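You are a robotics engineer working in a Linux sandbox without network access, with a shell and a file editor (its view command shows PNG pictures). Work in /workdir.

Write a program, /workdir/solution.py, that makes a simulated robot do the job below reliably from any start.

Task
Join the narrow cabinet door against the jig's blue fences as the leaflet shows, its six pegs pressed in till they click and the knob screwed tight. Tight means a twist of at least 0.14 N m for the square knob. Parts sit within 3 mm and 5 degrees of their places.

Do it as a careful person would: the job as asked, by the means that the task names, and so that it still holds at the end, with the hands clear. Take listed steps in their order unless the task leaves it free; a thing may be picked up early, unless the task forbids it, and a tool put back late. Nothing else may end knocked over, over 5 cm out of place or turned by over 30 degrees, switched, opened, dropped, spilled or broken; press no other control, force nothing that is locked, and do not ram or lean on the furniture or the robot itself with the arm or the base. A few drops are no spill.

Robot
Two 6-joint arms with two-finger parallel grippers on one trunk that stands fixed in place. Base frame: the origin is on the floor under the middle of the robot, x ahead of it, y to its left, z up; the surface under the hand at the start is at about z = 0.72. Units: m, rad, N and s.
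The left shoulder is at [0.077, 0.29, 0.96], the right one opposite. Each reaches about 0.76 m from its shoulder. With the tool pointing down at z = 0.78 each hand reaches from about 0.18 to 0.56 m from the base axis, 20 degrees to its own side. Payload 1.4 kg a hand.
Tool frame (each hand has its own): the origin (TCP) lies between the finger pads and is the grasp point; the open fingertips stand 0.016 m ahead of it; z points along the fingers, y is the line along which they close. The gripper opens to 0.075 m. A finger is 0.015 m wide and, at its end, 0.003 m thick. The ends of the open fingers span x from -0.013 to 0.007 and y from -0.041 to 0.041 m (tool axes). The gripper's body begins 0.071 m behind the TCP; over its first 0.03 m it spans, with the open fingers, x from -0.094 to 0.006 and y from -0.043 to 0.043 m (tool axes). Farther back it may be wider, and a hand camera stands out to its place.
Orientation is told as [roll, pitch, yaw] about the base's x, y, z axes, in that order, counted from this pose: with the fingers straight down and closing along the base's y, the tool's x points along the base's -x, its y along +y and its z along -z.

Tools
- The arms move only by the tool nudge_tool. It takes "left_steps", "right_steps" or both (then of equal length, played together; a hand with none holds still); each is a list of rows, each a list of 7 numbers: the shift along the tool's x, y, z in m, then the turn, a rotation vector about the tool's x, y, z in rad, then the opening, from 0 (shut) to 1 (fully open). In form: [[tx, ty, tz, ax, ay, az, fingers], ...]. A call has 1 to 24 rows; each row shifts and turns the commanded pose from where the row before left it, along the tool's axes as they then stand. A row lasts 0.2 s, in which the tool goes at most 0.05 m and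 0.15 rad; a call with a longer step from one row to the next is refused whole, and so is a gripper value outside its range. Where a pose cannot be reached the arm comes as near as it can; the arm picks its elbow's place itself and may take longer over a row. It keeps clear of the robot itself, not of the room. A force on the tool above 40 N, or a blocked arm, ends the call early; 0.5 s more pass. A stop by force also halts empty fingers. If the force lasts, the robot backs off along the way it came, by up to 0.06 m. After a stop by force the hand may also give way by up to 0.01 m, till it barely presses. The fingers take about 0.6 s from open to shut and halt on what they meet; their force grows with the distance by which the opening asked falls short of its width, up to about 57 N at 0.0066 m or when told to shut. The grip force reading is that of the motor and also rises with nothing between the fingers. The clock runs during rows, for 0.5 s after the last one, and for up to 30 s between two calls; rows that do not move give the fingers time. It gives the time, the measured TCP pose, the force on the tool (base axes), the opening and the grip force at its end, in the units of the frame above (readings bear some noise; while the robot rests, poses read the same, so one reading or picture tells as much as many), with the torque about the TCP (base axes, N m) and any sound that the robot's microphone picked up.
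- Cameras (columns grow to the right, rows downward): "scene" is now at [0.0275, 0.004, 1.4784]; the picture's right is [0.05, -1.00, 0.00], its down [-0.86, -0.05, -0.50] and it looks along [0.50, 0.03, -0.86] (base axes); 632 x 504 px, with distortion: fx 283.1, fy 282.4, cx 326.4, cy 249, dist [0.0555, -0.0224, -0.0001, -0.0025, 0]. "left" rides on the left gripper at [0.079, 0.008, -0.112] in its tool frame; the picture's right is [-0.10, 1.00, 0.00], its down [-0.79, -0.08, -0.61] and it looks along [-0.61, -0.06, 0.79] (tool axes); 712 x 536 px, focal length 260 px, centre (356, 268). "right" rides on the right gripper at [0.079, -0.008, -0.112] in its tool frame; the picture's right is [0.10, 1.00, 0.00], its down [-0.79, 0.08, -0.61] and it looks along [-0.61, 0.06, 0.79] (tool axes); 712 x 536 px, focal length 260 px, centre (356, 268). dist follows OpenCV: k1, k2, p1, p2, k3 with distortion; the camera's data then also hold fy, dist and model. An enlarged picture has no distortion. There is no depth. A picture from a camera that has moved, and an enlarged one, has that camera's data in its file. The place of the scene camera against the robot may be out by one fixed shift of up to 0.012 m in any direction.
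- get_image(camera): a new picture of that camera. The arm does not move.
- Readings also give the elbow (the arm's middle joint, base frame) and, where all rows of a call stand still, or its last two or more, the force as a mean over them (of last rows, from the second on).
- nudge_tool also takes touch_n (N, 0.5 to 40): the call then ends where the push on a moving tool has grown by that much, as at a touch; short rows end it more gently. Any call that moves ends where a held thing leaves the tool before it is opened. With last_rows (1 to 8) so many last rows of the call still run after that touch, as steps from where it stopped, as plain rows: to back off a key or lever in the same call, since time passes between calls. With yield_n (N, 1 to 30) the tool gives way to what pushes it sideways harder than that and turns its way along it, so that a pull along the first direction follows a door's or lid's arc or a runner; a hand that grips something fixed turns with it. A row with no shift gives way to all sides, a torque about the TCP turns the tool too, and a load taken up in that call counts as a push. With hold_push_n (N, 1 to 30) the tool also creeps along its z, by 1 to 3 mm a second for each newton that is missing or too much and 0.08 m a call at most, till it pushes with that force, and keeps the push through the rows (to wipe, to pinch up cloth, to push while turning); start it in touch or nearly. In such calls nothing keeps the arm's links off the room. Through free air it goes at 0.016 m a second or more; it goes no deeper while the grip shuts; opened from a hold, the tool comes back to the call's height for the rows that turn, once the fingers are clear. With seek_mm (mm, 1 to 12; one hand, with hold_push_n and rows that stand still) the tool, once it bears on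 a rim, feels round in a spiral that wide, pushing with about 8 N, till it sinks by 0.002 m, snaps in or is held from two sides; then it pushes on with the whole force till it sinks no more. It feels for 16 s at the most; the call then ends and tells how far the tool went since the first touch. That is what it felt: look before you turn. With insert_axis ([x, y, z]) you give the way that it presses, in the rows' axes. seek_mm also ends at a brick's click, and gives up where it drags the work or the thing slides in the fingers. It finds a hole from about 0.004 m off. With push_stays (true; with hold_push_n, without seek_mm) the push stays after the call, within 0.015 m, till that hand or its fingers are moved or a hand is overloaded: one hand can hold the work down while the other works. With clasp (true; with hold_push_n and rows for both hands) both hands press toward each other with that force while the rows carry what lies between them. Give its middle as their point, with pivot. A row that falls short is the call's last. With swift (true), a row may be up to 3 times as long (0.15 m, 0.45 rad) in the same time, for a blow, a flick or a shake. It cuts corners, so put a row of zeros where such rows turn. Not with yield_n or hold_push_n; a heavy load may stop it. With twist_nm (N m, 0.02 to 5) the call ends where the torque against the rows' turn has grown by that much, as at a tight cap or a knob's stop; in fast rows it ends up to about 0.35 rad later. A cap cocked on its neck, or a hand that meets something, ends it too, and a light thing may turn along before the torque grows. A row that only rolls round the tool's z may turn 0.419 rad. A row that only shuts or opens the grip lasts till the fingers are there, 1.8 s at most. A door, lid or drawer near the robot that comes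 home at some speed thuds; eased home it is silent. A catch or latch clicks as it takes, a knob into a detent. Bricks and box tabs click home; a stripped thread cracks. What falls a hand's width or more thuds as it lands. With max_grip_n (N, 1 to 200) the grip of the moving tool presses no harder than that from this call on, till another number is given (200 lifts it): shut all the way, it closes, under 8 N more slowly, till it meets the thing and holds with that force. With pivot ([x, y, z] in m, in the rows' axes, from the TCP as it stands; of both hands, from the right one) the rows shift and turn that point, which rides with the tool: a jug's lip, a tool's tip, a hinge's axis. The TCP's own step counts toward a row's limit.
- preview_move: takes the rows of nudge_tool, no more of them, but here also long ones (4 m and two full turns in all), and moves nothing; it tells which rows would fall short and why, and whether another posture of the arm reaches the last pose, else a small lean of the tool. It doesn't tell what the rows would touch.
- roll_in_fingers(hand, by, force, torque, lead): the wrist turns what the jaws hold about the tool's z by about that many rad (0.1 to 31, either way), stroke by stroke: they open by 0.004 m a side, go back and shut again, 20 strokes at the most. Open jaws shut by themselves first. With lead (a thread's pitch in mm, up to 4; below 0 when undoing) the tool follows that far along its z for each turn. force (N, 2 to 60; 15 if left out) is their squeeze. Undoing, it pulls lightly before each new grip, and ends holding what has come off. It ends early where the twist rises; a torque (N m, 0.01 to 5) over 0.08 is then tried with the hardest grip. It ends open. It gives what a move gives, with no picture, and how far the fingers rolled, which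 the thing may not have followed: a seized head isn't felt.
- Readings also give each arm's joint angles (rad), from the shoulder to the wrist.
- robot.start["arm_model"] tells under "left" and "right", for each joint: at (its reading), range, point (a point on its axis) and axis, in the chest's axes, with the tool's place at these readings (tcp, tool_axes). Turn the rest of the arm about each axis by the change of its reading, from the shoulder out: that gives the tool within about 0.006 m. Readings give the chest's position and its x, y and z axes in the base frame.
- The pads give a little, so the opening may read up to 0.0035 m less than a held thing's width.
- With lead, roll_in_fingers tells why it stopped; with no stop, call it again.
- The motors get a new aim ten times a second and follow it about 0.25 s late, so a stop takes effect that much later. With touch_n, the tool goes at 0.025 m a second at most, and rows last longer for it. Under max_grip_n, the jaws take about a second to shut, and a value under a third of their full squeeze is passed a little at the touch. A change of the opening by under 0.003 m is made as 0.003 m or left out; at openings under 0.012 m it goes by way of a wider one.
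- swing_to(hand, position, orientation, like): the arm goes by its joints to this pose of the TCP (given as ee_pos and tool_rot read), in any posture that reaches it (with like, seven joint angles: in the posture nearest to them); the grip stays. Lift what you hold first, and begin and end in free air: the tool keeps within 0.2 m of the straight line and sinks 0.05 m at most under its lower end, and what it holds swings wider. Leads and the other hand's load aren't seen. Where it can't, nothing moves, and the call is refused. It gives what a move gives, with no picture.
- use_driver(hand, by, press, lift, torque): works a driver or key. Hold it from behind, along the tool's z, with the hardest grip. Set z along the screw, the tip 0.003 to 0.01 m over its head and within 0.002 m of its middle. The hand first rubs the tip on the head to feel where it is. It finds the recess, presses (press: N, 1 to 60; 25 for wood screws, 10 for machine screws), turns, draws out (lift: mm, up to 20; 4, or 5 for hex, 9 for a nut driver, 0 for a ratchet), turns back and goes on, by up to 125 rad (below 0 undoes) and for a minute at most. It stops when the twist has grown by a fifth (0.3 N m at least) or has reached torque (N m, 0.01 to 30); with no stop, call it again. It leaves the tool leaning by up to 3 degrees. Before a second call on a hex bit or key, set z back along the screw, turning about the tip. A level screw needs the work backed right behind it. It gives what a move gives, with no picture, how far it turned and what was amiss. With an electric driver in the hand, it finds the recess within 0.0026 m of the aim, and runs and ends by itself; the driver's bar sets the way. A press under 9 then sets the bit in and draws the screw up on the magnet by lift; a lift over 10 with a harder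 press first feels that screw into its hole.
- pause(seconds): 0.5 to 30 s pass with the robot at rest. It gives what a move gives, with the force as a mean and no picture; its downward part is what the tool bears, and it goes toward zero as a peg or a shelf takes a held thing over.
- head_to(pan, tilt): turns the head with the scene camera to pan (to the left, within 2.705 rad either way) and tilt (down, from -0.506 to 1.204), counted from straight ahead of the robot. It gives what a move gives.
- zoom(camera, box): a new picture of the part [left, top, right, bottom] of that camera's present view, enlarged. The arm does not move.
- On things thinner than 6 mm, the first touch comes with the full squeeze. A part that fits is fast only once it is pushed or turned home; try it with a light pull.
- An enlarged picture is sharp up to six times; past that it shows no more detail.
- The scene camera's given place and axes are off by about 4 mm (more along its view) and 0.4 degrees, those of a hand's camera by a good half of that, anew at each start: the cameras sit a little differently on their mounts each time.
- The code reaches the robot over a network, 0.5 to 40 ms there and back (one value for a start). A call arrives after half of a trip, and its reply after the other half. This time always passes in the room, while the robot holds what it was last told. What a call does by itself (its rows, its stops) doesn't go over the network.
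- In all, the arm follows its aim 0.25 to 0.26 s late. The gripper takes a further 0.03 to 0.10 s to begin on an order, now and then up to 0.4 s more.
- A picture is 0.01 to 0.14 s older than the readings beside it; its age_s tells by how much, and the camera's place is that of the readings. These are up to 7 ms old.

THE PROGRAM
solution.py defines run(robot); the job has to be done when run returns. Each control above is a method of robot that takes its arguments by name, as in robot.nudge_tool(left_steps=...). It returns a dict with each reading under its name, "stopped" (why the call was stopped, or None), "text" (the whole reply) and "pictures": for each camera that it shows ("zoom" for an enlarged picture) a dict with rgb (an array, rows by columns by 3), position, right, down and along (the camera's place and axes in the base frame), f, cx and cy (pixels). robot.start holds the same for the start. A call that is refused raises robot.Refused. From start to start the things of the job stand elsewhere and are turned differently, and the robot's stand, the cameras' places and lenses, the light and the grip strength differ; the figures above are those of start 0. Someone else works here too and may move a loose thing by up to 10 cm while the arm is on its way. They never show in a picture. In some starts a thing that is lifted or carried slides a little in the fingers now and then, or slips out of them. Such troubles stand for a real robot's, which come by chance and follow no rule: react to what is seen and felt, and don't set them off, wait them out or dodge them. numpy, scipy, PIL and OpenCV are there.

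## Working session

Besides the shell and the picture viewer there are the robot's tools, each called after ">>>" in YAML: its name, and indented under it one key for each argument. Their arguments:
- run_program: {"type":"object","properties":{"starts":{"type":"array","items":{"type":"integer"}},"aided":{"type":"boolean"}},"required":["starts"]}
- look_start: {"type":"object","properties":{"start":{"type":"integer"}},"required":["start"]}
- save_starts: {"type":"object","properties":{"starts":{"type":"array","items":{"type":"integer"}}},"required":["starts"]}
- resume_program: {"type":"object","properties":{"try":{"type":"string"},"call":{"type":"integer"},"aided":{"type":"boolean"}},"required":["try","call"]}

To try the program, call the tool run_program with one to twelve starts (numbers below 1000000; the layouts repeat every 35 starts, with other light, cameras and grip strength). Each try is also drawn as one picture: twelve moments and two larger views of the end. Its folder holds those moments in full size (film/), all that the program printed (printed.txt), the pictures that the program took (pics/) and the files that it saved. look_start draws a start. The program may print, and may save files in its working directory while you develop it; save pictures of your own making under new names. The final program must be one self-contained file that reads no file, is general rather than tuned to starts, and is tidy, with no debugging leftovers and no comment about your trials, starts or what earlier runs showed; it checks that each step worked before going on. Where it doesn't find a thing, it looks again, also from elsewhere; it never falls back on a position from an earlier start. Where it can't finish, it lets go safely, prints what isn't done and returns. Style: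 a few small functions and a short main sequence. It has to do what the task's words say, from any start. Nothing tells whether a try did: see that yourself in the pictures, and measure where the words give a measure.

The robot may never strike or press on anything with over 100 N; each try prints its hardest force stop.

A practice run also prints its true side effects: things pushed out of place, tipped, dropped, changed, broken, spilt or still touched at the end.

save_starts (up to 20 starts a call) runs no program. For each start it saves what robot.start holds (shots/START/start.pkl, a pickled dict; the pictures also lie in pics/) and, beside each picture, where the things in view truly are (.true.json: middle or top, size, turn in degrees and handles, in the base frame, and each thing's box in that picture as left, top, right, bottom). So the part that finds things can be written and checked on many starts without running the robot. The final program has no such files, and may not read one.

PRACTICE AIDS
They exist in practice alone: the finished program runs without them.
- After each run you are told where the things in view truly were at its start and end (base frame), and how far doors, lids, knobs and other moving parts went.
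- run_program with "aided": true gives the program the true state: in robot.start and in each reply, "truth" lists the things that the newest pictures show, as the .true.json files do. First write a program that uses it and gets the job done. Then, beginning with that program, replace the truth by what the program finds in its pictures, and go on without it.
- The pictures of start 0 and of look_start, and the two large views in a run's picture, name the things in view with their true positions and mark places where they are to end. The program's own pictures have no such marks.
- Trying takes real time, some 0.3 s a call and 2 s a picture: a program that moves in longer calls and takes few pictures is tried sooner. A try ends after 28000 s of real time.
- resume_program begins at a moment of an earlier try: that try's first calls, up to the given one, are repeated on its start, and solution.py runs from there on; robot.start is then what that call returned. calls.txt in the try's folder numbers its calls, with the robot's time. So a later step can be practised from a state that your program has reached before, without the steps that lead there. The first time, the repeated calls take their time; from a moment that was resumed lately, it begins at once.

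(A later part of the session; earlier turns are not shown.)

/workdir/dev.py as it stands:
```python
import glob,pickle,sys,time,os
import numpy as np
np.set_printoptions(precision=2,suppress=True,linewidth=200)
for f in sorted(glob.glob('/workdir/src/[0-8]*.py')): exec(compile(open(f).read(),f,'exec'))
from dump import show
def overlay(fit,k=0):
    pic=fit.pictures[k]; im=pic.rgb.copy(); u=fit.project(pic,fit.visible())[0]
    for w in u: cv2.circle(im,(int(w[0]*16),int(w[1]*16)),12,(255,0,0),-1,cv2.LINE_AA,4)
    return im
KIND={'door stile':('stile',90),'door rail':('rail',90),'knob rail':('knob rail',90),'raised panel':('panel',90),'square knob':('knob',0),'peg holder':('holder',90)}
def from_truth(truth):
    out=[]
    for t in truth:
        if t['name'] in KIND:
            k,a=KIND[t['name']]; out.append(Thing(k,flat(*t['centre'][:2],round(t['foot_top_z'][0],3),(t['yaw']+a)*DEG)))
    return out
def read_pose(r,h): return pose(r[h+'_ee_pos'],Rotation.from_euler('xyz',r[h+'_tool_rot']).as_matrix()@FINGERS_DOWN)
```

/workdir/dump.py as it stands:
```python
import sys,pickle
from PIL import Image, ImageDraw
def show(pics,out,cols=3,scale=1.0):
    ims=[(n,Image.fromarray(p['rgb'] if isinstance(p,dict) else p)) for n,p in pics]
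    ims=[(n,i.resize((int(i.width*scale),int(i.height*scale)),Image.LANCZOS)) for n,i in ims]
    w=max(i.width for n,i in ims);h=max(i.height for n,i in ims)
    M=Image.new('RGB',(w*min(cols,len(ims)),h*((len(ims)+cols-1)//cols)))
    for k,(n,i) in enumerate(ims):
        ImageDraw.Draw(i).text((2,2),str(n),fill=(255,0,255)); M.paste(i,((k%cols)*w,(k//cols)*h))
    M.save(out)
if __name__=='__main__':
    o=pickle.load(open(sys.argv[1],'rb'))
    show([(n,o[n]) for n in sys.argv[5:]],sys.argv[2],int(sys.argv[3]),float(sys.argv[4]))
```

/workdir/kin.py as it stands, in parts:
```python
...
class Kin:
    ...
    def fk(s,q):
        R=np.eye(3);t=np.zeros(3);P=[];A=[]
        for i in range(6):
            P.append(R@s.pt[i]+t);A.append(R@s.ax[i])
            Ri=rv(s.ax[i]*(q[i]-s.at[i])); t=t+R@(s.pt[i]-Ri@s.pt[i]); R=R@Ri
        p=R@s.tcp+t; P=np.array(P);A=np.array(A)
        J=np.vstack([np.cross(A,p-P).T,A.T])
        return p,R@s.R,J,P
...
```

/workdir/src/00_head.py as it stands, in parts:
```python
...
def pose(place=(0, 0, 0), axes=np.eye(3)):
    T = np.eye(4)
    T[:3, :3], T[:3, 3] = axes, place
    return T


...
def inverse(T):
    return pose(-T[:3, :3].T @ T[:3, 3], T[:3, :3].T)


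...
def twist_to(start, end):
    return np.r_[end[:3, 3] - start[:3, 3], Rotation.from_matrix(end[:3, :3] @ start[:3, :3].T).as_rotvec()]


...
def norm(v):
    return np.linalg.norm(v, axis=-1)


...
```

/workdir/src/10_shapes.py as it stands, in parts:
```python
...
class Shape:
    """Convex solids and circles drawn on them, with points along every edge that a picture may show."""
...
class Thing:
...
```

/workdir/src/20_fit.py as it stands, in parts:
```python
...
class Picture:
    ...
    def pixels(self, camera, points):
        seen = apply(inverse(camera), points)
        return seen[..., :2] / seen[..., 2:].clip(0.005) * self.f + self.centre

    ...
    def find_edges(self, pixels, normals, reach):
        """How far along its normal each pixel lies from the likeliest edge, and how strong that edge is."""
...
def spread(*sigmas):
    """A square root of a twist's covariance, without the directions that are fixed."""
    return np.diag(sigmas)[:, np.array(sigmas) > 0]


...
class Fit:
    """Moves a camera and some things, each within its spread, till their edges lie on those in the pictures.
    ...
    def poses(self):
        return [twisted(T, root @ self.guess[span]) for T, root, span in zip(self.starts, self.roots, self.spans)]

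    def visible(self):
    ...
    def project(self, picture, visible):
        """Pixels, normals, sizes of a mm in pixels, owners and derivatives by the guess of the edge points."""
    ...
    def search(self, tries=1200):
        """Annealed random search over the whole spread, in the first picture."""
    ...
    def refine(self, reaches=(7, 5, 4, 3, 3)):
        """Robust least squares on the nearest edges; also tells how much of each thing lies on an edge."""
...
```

View /workdir/tmp/a.png

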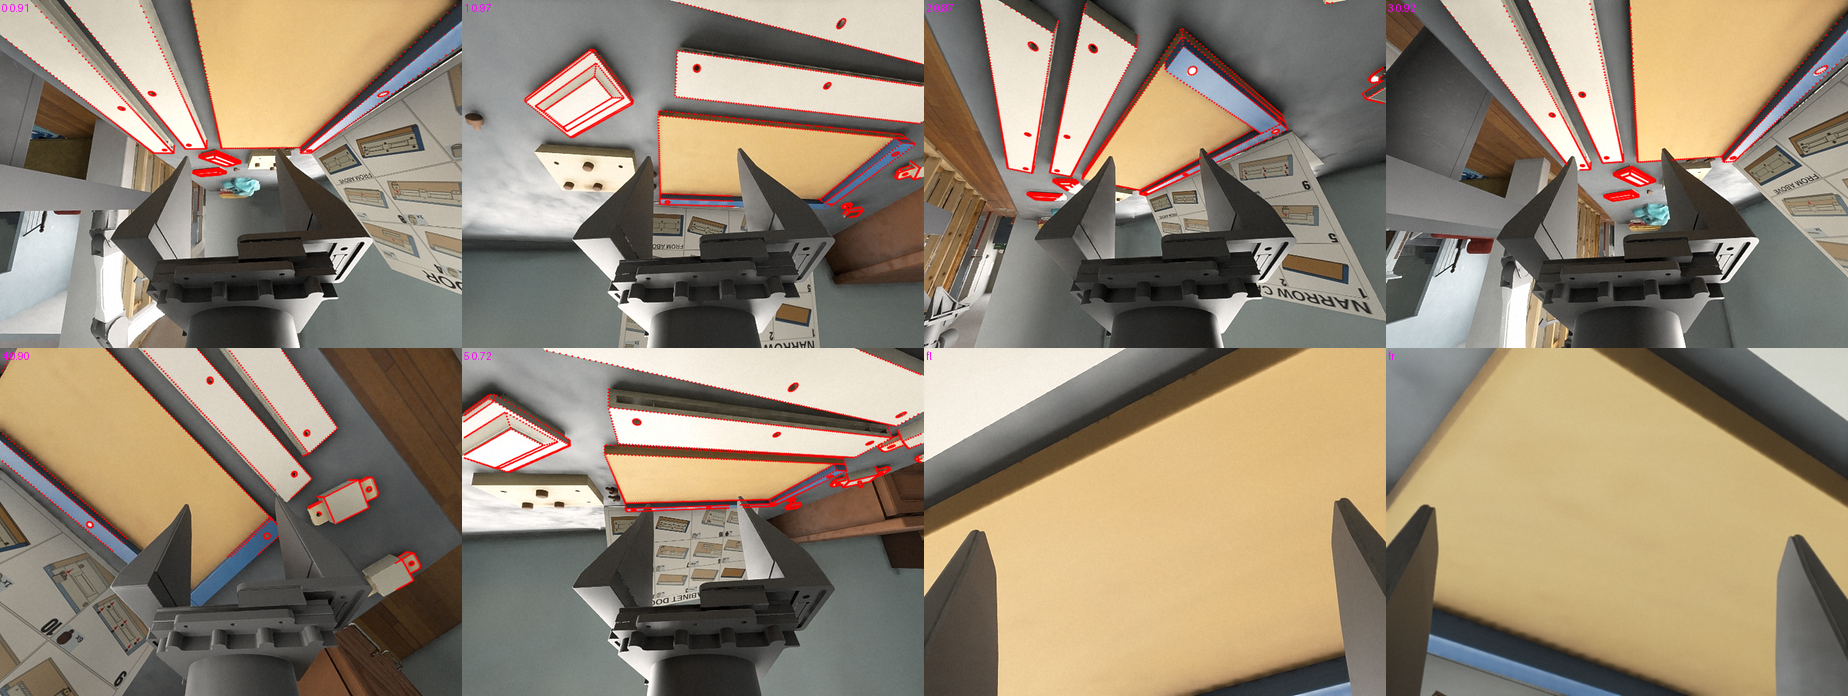

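```bash
cd /workdir; cat > t_model.py <<'EOF'
from dev import *
from kin import Kin
def feats(K,q,qprev,T,which):
    p,R,J,P=K.fk(q); A=J[3:].T
    # gravity torques from rough point masses
    masses=[((P[1]+P[2])/2,1.3,1),((P[2]+P[3])/2,1.0,2),((P[3]+P[4])/2,0.45,3),(P[5],0.4,4),(p+R@[-0.044,0,-0.09],0.6,5)]
    tau=np.array([sum(m*9.81*np.cross(c-P[i],[0,0,-1])@A[i] for c,m,k in masses if k>=i) for i in range(6)])
    cols=[];sg=[];nm=[]
    def add(c,s,n): cols.append(c);sg.append(s);nm.append(n)
    for i in range(6): add(J[:,i],0.05,f'o{i}')
    for i in range(3):
        add(np.r_[R[:,i],0,0,0],0.003,f'mt{i}')
    for i in range(3):
        add(np.r_[np.cross(R[:,i],R@[-0.079,0,0.112]),R[:,i]],0.005,f'mr{i}')
    if 'b' in which:
        for i in range(3): add(np.eye(6)[i],0.002,f'b{i}')
        for i in range(2): add(np.r_[np.cross(np.eye(3)[i],p-P[0]),np.eye(3)[i]],0.005,f'br{i}')
    if 'g' in which:
        for i in range(1,5): add(J[:,i]*tau[i],0.02,f'g{i}')
    if 's' in which:
        for i in range(3,5): add(J[:,i]*np.tanh(tau[i]/0.05),0.02,f's{i}')
    if 'h' in which:
        for i in range(6): add(J[:,i]*np.tanh((q-qprev)[i]/0.02),0.02,f'h{i}')
    if 'k' in which:
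        for i in range(6): add(J[:,i]*(q-[0,.6,1.6,.6,1.57,0])[i],0.02,f'k{i}')
    if 'l' in which:
        for i in (1,2,3): d=P[i+1]-P[i]; add(np.r_[d/norm(d),0,0,0],0.002,f'l{i}')
    return np.array(cols).T,np.array(sg),nm,tau
for st in (0,3,7):
    start,res=pickle.load(open(f'tmp/views{st}.pkl','rb'))
    for h in ('left','right'):
        K=Kin(start,h); rr=[r for r in res if r[0]==h]
        for which in sys.argv[1:]:
            X=[];Y=[];qp=None;ta=[]
            for r in rr:
                q=r[1][[0,1,3,4,5,6]]
                if qp is not None and r[5]>0.7:
                    F,sg,nm,tau=feats(K,q,qp,r[2],which); X.append(F);Y.append(twist_to(r[2],r[3]));ta.append(tau)
                qp=q
            X=np.array(X);Y=np.array(Y);W=np.array([1/0.0005]*3+[1/0.002]*3)
            def solve(X,Y):
                A=(X*W[:,None]).reshape(-1,X.shape[2]);return np.linalg.solve(A.T@A+np.diag(sg**-2.),A.T@(Y*W).ravel())
            th=solve(X,Y); loo=np.array([Y[i]-X[i]@solve(np.delete(X,i,0),np.delete(Y,i,0)) for i in range(len(X))])
            print(st,h,which,len(X),'loo',loo[:,:3].std(0)*1000,loo[:,3:].std(0)/DEG)
        print('   ',' '.join(f'{n}={t*1000:.1f}' for n,t in zip(nm,th)))
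EOF
python3 t_model.py - g gs gh gk gb gl gsh
```

```text
0 left - 25 loo [2.39 2.4  1.92] [0.2  0.33 0.21]
0 left g 25 loo [1.52 2.19 1.6 ] [0.26 0.19 0.22]
0 left gs 25 loo [1.55 2.2  1.61] [0.27 0.2  0.22]
0 left gh 25 loo [1.69 2.   1.43] [0.28 0.2  0.23]
0 left gk 25 loo [1.5  1.69 1.49] [0.23 0.19 0.28]
0 left gb 25 loo [0.56 0.79 0.59] [0.1  0.11 0.1 ]
0 left gl 25 loo [1.04 2.08 1.5 ] [0.21 0.17 0.2 ]
0 left gsh 25 loo [1.72 1.98 1.44] [0.29 0.21 0.23]
    o0=-12.8 o1=37.0 o2=-93.2 o3=46.7 o4=4.5 o5=10.6 mt0=-2.0 mt1=-1.1 mt2=2.1 mr0=-2.2 mr1=2.2 mr2=0.3 g1=-1.0 g2=12.9 g3=-1.4 g4=-20.9 s3=1.3 s4=3.5 h0=-1.1 h1=-0.6 h2=2.3 h3=-0.9 h4=-1.5 h5=-1.9
0 right - 25 loo [1.33 1.28 1.06] [0.13 0.27 0.22]
0 right g 25 loo [1.11 1.12 0.81] [0.14 0.12 0.22]
0 right gs 25 loo [1.06 1.   0.86] [0.14 0.11 0.21]
0 right gh 25 loo [1.17 0.94 0.74] [0.16 0.1  0.19]
0 right gk 25 loo [0.87 0.98 0.78] [0.12 0.12 0.22]
0 right gb 25 loo [0.86 1.   0.69] [0.09 0.14 0.18]
0 right gl 25 loo [0.86 0.96 0.72] [0.11 0.12 0.21]
0 right gsh 25 loo [1.14 0.86 0.78] [0.16 0.09 0.19]
    o0=3.9 o1=24.2 o2=-46.1 o3=20.7 o4=29.3 o5=-38.0 mt0=-1.6 mt1=0.5 mt2=4.3 mr0=-6.2 mr1=-2.7 mr2=-0.6 g1=-0.5 g2=4.8 g3=6.0 g4=-13.1 s3=1.0 s4=4.5 h0=0.9 h1=0.4 h2=1.6 h3=-0.8 h4=0.1 h5=-0.3
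3 left - 25 loo [1.29 1.73 1.98] [0.42 0.39 0.16]
3 left g 25 loo [1.43 1.7  1.38] [0.42 0.36 0.17]
3 left gs 25 loo [1.39 1.73 1.39] [0.42 0.36 0.17]
3 left gh 25 loo [1.3  1.52 1.54] [0.42 0.41 0.19]
3 left gk 25 loo [1.32 1.34 1.46] [0.39 0.36 0.2 ]
3 left gb 25 loo [0.72 0.88 0.45] [0.11 0.12 0.14]
3 left gl 25 loo [1.04 1.39 1.5 ] [0.34 0.34 0.17]
3 left gsh 25 loo [1.3  1.52 1.58] [0.43 0.41 0.2 ]
    o0=8.1 o1=-48.2 o2=48.3 o3=-55.7 o4=-8.9 o5=-17.3 mt0=2.7 mt1=0.4 mt2=-3.7 mr0=-3.8 mr1=-3.1 mr2=0.0 g1=3.2 g2=-1.4 g3=6.3 g4=5.8 s3=2.5 s4=-2.4 h0=1.6 h1=-5.3 h2=-4.6 h3=-1.8 h4=-1.9 h5=-2.2
3 right - 25 loo [1.3  1.58 1.61] [0.22 0.27 0.25]
3 right g 25 loo [1.17 1.38 1.5 ] [0.26 0.2  0.25]
3 right gs 25 loo [1.09 1.35 1.52] [0.24 0.16 0.25]
3 right gh 25 loo [0.99 1.34 1.49] [0.25 0.14 0.26]
3 right gk 25 loo [1.14 1.16 1.6 ] [0.25 0.17 0.27]
3 right gb 25 loo [0.76 0.72 0.49] [0.13 0.17 0.11]
3 right gl 25 loo [1.09 1.29 1.52] [0.24 0.2  0.23]
3 right gsh 25 loo [0.99 1.29 1.48] [0.23 0.13 0.27]
    o0=-1.7 o1=15.2 o2=-48.9 o3=12.2 o4=17.8 o5=-68.4 mt0=-0.5 mt1=0.9 mt2=-0.4 mr0=-1.6 mr1=-1.6 mr2=-1.0 g1=0.1 g2=7.5 g3=6.3 g4=-35.8 s3=0.6 s4=5.5 h0=-0.4 h1=0.9 h2=3.2 h3=0.1 h4=-2.1 h5=-0.0
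7 left - 19 loo [3.98 5.94 3.34] [0.45 0.56 0.2 ]
7 left g 19 loo [3.44 6.   2.69] [0.61 0.59 0.19]
7 left gs 19 loo [3.35 6.15 2.73] [0.67 0.55 0.2 ]
7 left gh 19 loo [3.38 6.18 2.82] [0.62 0.62 0.36]
7 left gk 19 loo [3.58 5.37 3.05] [0.51 0.61 0.29]
7 left gb 19 loo [2.81 5.21 2.5 ] [0.38 0.44 0.17]
7 left gl 19 loo [3.3  5.61 2.71] [0.46 0.53 0.19]
7 left gsh 19 loo [3.33 6.31 2.96] [0.67 0.59 0.35]
    o0=-10.1 o1=112.4 o2=-115.2 o3=121.7 o4=38.3 o5=-63.2 mt0=-2.6 mt1=0.9 mt2=-0.0 mr0=0.4 mr1=4.3 mr2=0.3 g1=-4.0 g2=2.7 g3=21.5 g4=30.5 s3=-3.8 s4=-8.2 h0=-3.9 h1=-1.3 h2=-1.6 h3=2.0 h4=-2.6 h5=1.2
7 right - 24 loo [1.02 1.29 1.4 ] [0.24 0.27 0.17]
7 right g 24 loo [0.97 1.24 1.17] [0.26 0.22 0.16]
7 right gs 24 loo [0.95 1.28 1.13] [0.26 0.21 0.16]
7 right gh 24 loo [0.91 1.35 1.09] [0.24 0.2  0.17]
7 right gk 24 loo [0.81 0.99 1.06] [0.24 0.21 0.19]
7 right gb 24 loo [0.63 0.85 0.58] [0.1  0.13 0.12]
7 right gl 24 loo [0.77 1.02 1.07] [0.24 0.21 0.17]
7 right gsh 24 loo [0.92 1.37 1.07] [0.24 0.19 0.17]
    o0=8.6 o1=-41.0 o2=28.2 o3=-44.8 o4=21.2 o5=32.6 mt0=-1.5 mt1=1.6 mt2=-1.0 mr0=-3.2 mr1=-2.0 mr2=-0.2 g1=2.4 g2=1.5 g3=5.3 g4=-0.6 s3=1.9 s4=1.0 h0=-0.1 h1=-3.4 h2=-3.0 h3=-1.7 h4=-0.9 h5=-1.2
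```

```bash
cd /workdir; sed -i "s/add(np.eye(6)\[i\],0.002/add(np.eye(6)[i],0.01/; s/np.eye(3)\[i\]\],0.005,f'br/np.eye(3)[i]],0.02,f'br/" t_model.py; python3 t_model.py b gbs gbh gbk gbl gbhkl gb
```

```text
0 left b 25 loo [0.95 0.8  0.68] [0.16 0.24 0.1 ]
0 left gbs 25 loo [0.56 0.8  0.6 ] [0.1  0.12 0.1 ]
0 left gbh 25 loo [0.57 0.73 0.47] [0.1  0.1  0.09]
0 left gbk 25 loo [0.57 0.78 0.6 ] [0.1  0.11 0.1 ]
0 left gbl 25 loo [0.57 0.8  0.58] [0.1  0.12 0.1 ]
0 left gbhkl 25 loo [0.53 0.72 0.48] [0.1 0.1 0.1]
0 left gb 25 loo [0.57 0.79 0.59] [0.1  0.11 0.1 ]
    o0=-1.8 o1=6.6 o2=-8.7 o3=39.8 o4=-6.9 o5=21.7 mt0=-1.3 mt1=-1.0 mt2=1.5 mr0=-3.8 mr1=0.8 mr2=0.1 b0=8.6 b1=2.5 b2=-3.0 br0=8.1 br1=-10.5 g1=0.3 g2=1.3 g3=10.8 g4=9.5
0 right b 25 loo [1.02 1.14 0.75] [0.14 0.27 0.17]
0 right gbs 25 loo [0.67 0.91 0.74] [0.11 0.14 0.18]
0 right gbh 25 loo [0.7  0.82 0.64] [0.09 0.1  0.14]
0 right gbk 25 loo [0.86 0.97 0.72] [0.1  0.14 0.16]
0 right gbl 25 loo [0.79 1.   0.72] [0.09 0.14 0.18]
0 right gbhkl 25 loo [0.65 0.85 0.62] [0.08 0.11 0.13]
0 right gb 25 loo [0.85 1.   0.7 ] [0.09 0.14 0.18]
    o0=7.3 o1=7.6 o2=-15.0 o3=9.8 o4=23.0 o5=-33.3 mt0=-1.0 mt1=0.7 mt2=4.8 mr0=-4.3 mr1=-3.7 mr2=-0.6 b0=4.5 b1=0.6 b2=0.4 br0=-5.4 br1=-2.5 g1=-0.5 g2=3.8 g3=8.7 g4=12.9
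3 left b 25 loo [0.82 0.99 0.56] [0.21 0.23 0.15]
3 left gbs 25 loo [0.71 0.84 0.45] [0.11 0.12 0.14]
3 left gbh 25 loo [0.66 0.86 0.32] [0.1  0.11 0.13]
3 left gbk 25 loo [0.72 0.91 0.49] [0.11 0.12 0.14]
3 left gbl 25 loo [0.73 0.92 0.46] [0.11 0.12 0.14]
3 left gbhkl 25 loo [0.68 0.88 0.37] [0.1  0.1  0.13]
3 left gb 25 loo [0.71 0.89 0.45] [0.11 0.12 0.14]
    o0=-3.1 o1=10.0 o2=3.4 o3=-38.6 o4=-17.5 o5=-26.0 mt0=2.1 mt1=0.9 mt2=-1.9 mr0=-0.9 mr1=-0.3 mr2=-0.1 b0=-8.1 b1=-0.0 b2=0.6 br0=2.8 br1=-18.4 g1=0.5 g2=-0.4 g3=12.4 g4=13.5
3 right b 25 loo [0.74 0.74 0.53] [0.18 0.25 0.11]
3 right gbs 25 loo [0.67 0.72 0.53] [0.1  0.13 0.1 ]
3 right gbh 25 loo [0.62 0.77 0.41] [0.1  0.11 0.1 ]
3 right gbk 25 loo [0.74 0.71 0.58] [0.12 0.15 0.1 ]
3 right gbl 25 loo [0.75 0.74 0.49] [0.13 0.17 0.1 ]
3 right gbhkl 25 loo [0.6  0.78 0.46] [0.1 0.1 0.1]
3 right gb 25 loo [0.76 0.72 0.5 ] [0.13 0.17 0.1 ]
    o0=1.9 o1=19.6 o2=2.6 o3=1.2 o4=0.7 o5=-63.8 mt0=-0.7 mt1=0.1 mt2=-1.3 mr0=-0.7 mr1=-2.3 mr2=-0.7 b0=4.7 b1=1.6 b2=-0.9 br0=-1.8 br1=-22.7 g1=-0.2 g2=1.9 g3=8.7 g4=19.3
7 left b 19 loo [2.75 5.09 2.27] [0.35 0.46 0.16]
7 left gbs 19 loo [2.54 5.33 2.55] [0.44 0.38 0.18]
7 left gbh 19 loo [2.77 5.76 2.58] [0.42 0.48 0.22]
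7 left gbk 19 loo [3.18 5.29 2.71] [0.39 0.45 0.2 ]
7 left gbl 19 loo [3.24 5.4  2.7 ] [0.37 0.42 0.18]
7 left gbhkl 19 loo [3.46 6.14 2.99] [0.41 0.43 0.32]
7 left gb 19 loo [2.82 5.22 2.51] [0.38 0.44 0.17]
    o0=8.5 o1=36.0 o2=-19.4 o3=90.5 o4=31.6 o5=-45.2 mt0=-1.1 mt1=0.5 mt2=0.7 mr0=-2.1 mr1=0.2 mr2=0.3 b0=16.2 b1=-1.2 b2=1.5 br0=3.8 br1=-3.2 g1=-0.8 g2=-0.9 g3=9.2 g4=16.2
7 right b 24 loo [0.7  0.85 0.57] [0.19 0.24 0.12]
7 right gbs 24 loo [0.59 0.82 0.57] [0.09 0.1  0.12]
7 right gbh 24 loo [0.61 0.88 0.48] [0.08 0.09 0.12]
7 right gbk 24 loo [0.62 0.83 0.63] [0.1  0.12 0.13]
7 right gbl 24 loo [0.65 0.86 0.61] [0.1  0.12 0.12]
7 right gbhkl 24 loo [0.58 0.86 0.5 ] [0.08 0.1  0.11]
7 right gb 24 loo [0.65 0.85 0.6 ] [0.1  0.13 0.12]
    o0=1.9 o1=7.8 o2=4.8 o3=-29.3 o4=10.2 o5=26.7 mt0=-1.4 mt1=1.2 mt2=-0.2 mr0=-2.8 mr1=-3.2 mr2=-0.2 b0=-4.7 b1=0.0 b2=-1.0 br0=0.2 br1=-21.2 g1=0.7 g2=-0.2 g3=14.2 g4=20.5
```

```bash
cd /workdir
cat > t_fing.py <<'EOF'
from dev import *
ims=[]
for st in (0,3,7):
    o=pickle.load(open(f'runs/008_start{st}/out.pkl','rb'))
    for h in ('left','right'):
        p=o['fing_'+h]; pic=Picture(p); T=read_pose(p['r'],h); mount=inverse(T)@pic.told
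        if st==0: print(h,mount[:3,3]*1000,mount[:3,:3].T.round(3)*1000,p['r'][h+'_width'])
        for sg in(-1,1):
            # rectify onto the tool plane x=6 mm
            z,y=np.meshgrid(np.arange(22,-14,-0.1),sg*(37.5+np.arange(-8,14,0.1)),indexing='ij')
            u=pic.pixels(mount,np.stack([z*0+6,y,z],-1)/1000)
            im=cv2.remap(pic.rgb,u.astype('f4'),None,cv2.INTER_CUBIC); im[60,::4]=255; im[::4,80]=255
            ims.append((f'{st}{h}{sg}',im))
show(ims,'tmp/a.png',6,1.0)
EOF
python3 t_fing.py
```

```text
left [  78.33    7.23 -111.35] [[ -96.  995.   -0.]
 [-788.  -77. -610.]
 [-608.  -58.  792.]] 0.075
right [  79.21   -7.22 -112.37] [[  97.  995.   -2.]
 [-788.   76. -611.]
 [-608.   61.  792.]] 0.075
```

View /workdir/tmp/a.png

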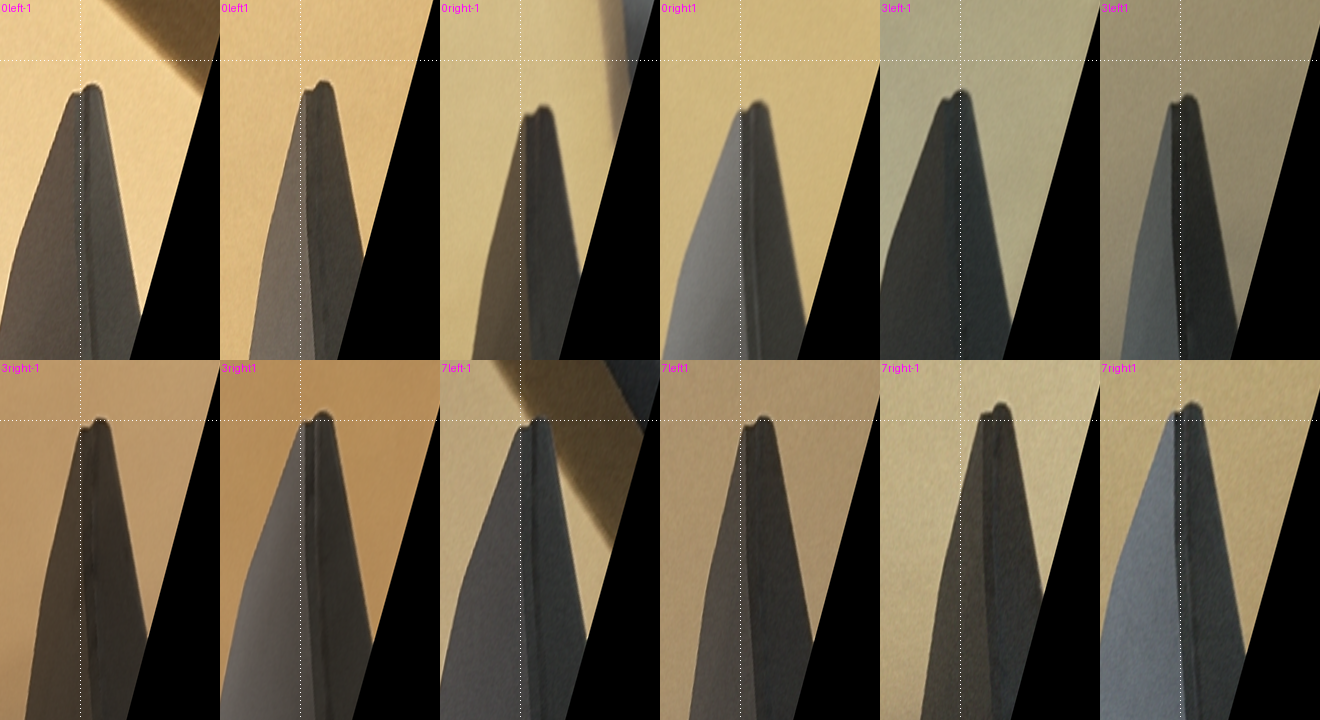

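```bash
cd /workdir; cat > t_fing2.py <<'EOF'
from dev import *
from scipy.optimize import minimize
M={'left':[],'right':[]}
for s in range(35):
    d=pickle.load(open(f'shots/{s}/start.pkl','rb'))
    for h in M: M[h].append(inverse(read_pose(d,h))@Picture(d['pictures'][h]).told)
NOM={}
for h in M:
    m=np.array(M[h]); NOM[h]=pose(m[:,:3,3].mean(0),Rotation.from_matrix(m[:,:3,:3]).mean().as_matrix())
    print(h,NOM[h][:3,3]*1000,m[:,:3,3].std(0)*1000,np.array([twist_to(NOM[h],x)[3:] for x in m]).std(0)*1000, Rotation.from_matrix(NOM[h][:3,:3]).as_rotvec()*1000)
def tips(v):
    xa,t,t2,xb,xd,yi=v
    one=np.array([[xa,yi+0.9,16],[xa,t-0.6,16],[xa,t,15.3],[xa,yi,15.3],[xb,yi,15.3],[xb,1.5,15.3],[6.3,yi,-4],[6.3,t2,-4],[xd,yi,-4],[xd,2,-4]])+[0,37.5,0]
    return Shape([one,one*[1,-1,1]],step=0.6,floor=-4)
pics=[]
for st in (0,3,7):
    o=pickle.load(open(f'runs/008_start{st}/out.pkl','rb'))
    for h in ('left','right'): pics.append((h,Picture(o['fing_'+h])))
def one(h,pic,sh,g=None):
    T=NOM[h]; f=Fit([pic],T,np.eye(4),spread(.0025,.0025,.0025,.004,.004,.004),[(Thing('tips',np.eye(4),sh),FIXED)])
    if g is None: f.search().refine()
    else: f.guess=g.copy(); f.refine((4,3))
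    return f
v=np.array([5.3,3,6.5,-1,-16,0.]); G=[one(h,p,tips(v)).guess for h,p in pics]
def cost(v):
    sh=tips(v);c=0
    for (h,p),g in zip(pics,G):
        f=one(h,p,sh,g);u,n,*_=f.project(p,f.visible());o,s=p.find_edges(u,n,4);c+=np.mean(np.minimum(o**2,4)*(s>0.02)+1.0*(s<=0.02))
    return c/6
r=minimize(lambda x:cost(np.r_[5.3,x,0]),v[1:5],method='Nelder-Mead',options=dict(maxfev=150,initial_simplex=v[1:5]+np.vstack([np.zeros(4),np.diag([.4,.6,2,3])])));print(r.x,r.fun)
sh=tips(np.r_[5.3,r.x,0]);ims=[]
for h,p in pics:
    f=one(h,p,sh);C=f.poses()[0]; err=NOM[h]@inverse(C); print(h,'tips seen at',-twist_to(np.eye(4),err)[:3]*-1000,twist_to(NOM[h],C)*1000,f.matches); ims.append((h,overlay(f)))
show(ims[:2],'tmp/a.png',2,1)
E=[]
for s in range(35):
    d=pickle.load(open(f'shots/{s}/start.pkl','rb'))
    for h in M:
        f=one(h,Picture(d['pictures'][h]),sh)
        if f.matches[0]>0.7:E.append(twist_to(NOM[h],f.poses()[0])*1000)
print(len(E),np.mean(E,0),np.std(E,0))
EOF
python3 t_fing2.py
```

```text
left [  79.19    8.   -111.86] [0.63 0.64 0.16] [1.22 1.05 1.16] [-496.37 -547.13 1601.99]
right [  79.69   -7.8  -112.26] [0.41 0.47 0.16] [1.09 1.07 1.  ] [-533.52 -483.43 1415.67]
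[ 2.83 11.93 -4.93  4.79] 0.8981838710392696
left tips seen at [ 0.76  1.18 -1.91] [-0.75 -1.24  1.91 -0.91 -0.08  0.5 ] [np.float64(0.5450236966824644)]
right tips seen at [ 1.03 -1.01 -4.34] [-1.05  0.9   4.33 -2.45  0.33  1.93] [np.float64(0.5280373831775701)]
left tips seen at [-2.41 -0.42  1.68] [ 2.39  0.37 -1.71  0.39  0.33 -1.16] [np.float64(0.5555555555555556)]
right tips seen at [ 0.74 -0.03  0.49] [-0.67  0.   -0.44 -1.47 -0.5   1.77] [np.float64(0.5714285714285714)]
left tips seen at [-0.05 -0.26  0.28] [ 0.05  0.22 -0.29 -1.69 -0.13  1.92] [np.float64(0.6782178217821783)]
right tips seen at [ 1.76 -1.2   0.14] [-1.65  1.11 -0.06 -1.52 -0.9   0.98] [np.float64(0.5845410628019324)]
0 nan nan
numpy/_core/fromnumeric.py:3860: RuntimeWarning: Mean of empty slice.
  return _methods._mean(a, axis=axis, dtype=dtype,
numpy/_core/_methods.py:144: RuntimeWarning: invalid value encountered in scalar divide
  ret = ret.dtype.type(ret / rcount)
numpy/_core/_methods.py:222: RuntimeWarning: Degrees of freedom <= 0 for slice
  ret = _var(a, axis=axis, dtype=dtype, out=out, ddof=ddof,
numpy/_core/_methods.py:180: RuntimeWarning: invalid value encountered in divide
  arrmean = um.true_divide(arrmean, div, out=arrmean,
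numpy/_core/_methods.py:214: RuntimeWarning: invalid value encountered in scalar divide
  ret = ret.dtype.type(ret / rcount)
```

View /workdir/tmp/a.png

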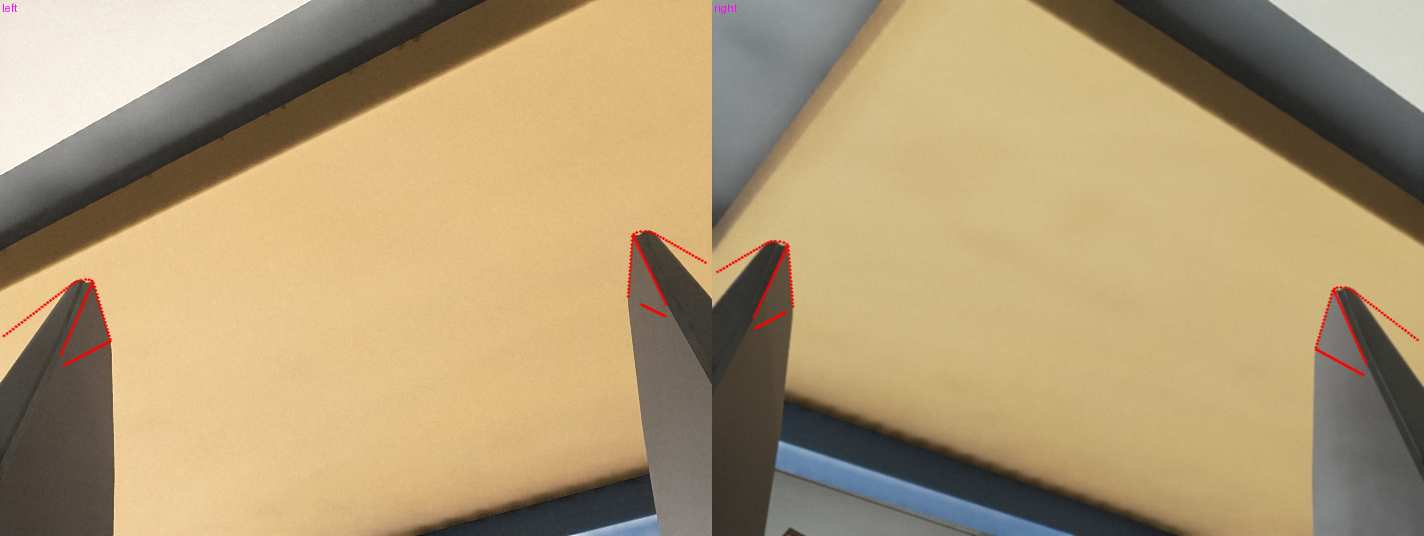

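```bash
cd /workdir; ls; wc -l src/*; cat src/00_head.py
```

```text
dev.py
dims.py
dims2.py
dump.py
kin.py
lib0.py
mont.py
pics
runs
shots
solution.py
src
start0
t_fing.py
t_fing2.py
t_model.py
t_views.py
tmp
   78 src/00_head.py
  104 src/10_shapes.py
  171 src/20_fit.py
  353 total
"""Join the narrow cabinet door on its jig: frame, six pegs, knob.

The head camera finds the things; the hand cameras, matched against edge models of the things, tell where the
soft arms truly are.  Lengths are in m and angles in rad, except in the shapes, which are given in mm.
"""
import itertools

import cv2
import numpy as np
from scipy.spatial import ConvexHull
from scipy.spatial.transform import Rotation

TABLE = 0.72
BOARD = TABLE + 0.012
DOOR_TOP = BOARD + 0.019
UP = np.array([0.0, 0.0, 1.0])
FINGERS_DOWN = np.diag([-1.0, 1.0, -1.0])
RANDOM = np.random.default_rng(0)
DEG = np.pi / 180


class Trouble(Exception):
    """A step did not work out."""


# ---------------------------------------------------------------- poses

def turn(vector):
    return cv2.Rodrigues(np.asarray(vector, float))[0]


def pose(place=(0, 0, 0), axes=np.eye(3)):
    T = np.eye(4)
    T[:3, :3], T[:3, 3] = axes, place
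    return T


def flat(x, y, z=0.0, yaw=0.0):
    return pose((x, y, z), turn((0, 0, yaw)))


def inverse(T):
    return pose(-T[:3, :3].T @ T[:3, 3], T[:3, :3].T)


def apply(T, points):
    return np.asarray(points, float) @ T[:3, :3].T + T[:3, 3]


def shifted(T, by):
    return pose(T[:3, 3] + by, T[:3, :3])


def twisted(T, twist):
    """T shifted by twist[:3] and turned about its own origin by twist[3:], both in the outer axes."""
    return pose(T[:3, 3] + twist[:3], turn(twist[3:]) @ T[:3, :3])


def twist_to(start, end):
    return np.r_[end[:3, 3] - start[:3, 3], Rotation.from_matrix(end[:3, :3] @ start[:3, :3].T).as_rotvec()]


def heading(T):
    return np.arctan2(T[1, 0], T[0, 0])


def wrap(angle, period=2 * np.pi):
    return (angle + period / 2) % period - period / 2


def norm(v):
    return np.linalg.norm(v, axis=-1)


def tool_axes(yaw, tilt, lean=0.0):
    """Fingers down, then pointed ahead by tilt (the camera sinks), leant sideways and turned to yaw."""
    return turn((0, 0, yaw)) @ turn((lean, 0, 0)) @ turn((0, -tilt, 0)) @ FINGERS_DOWN
```

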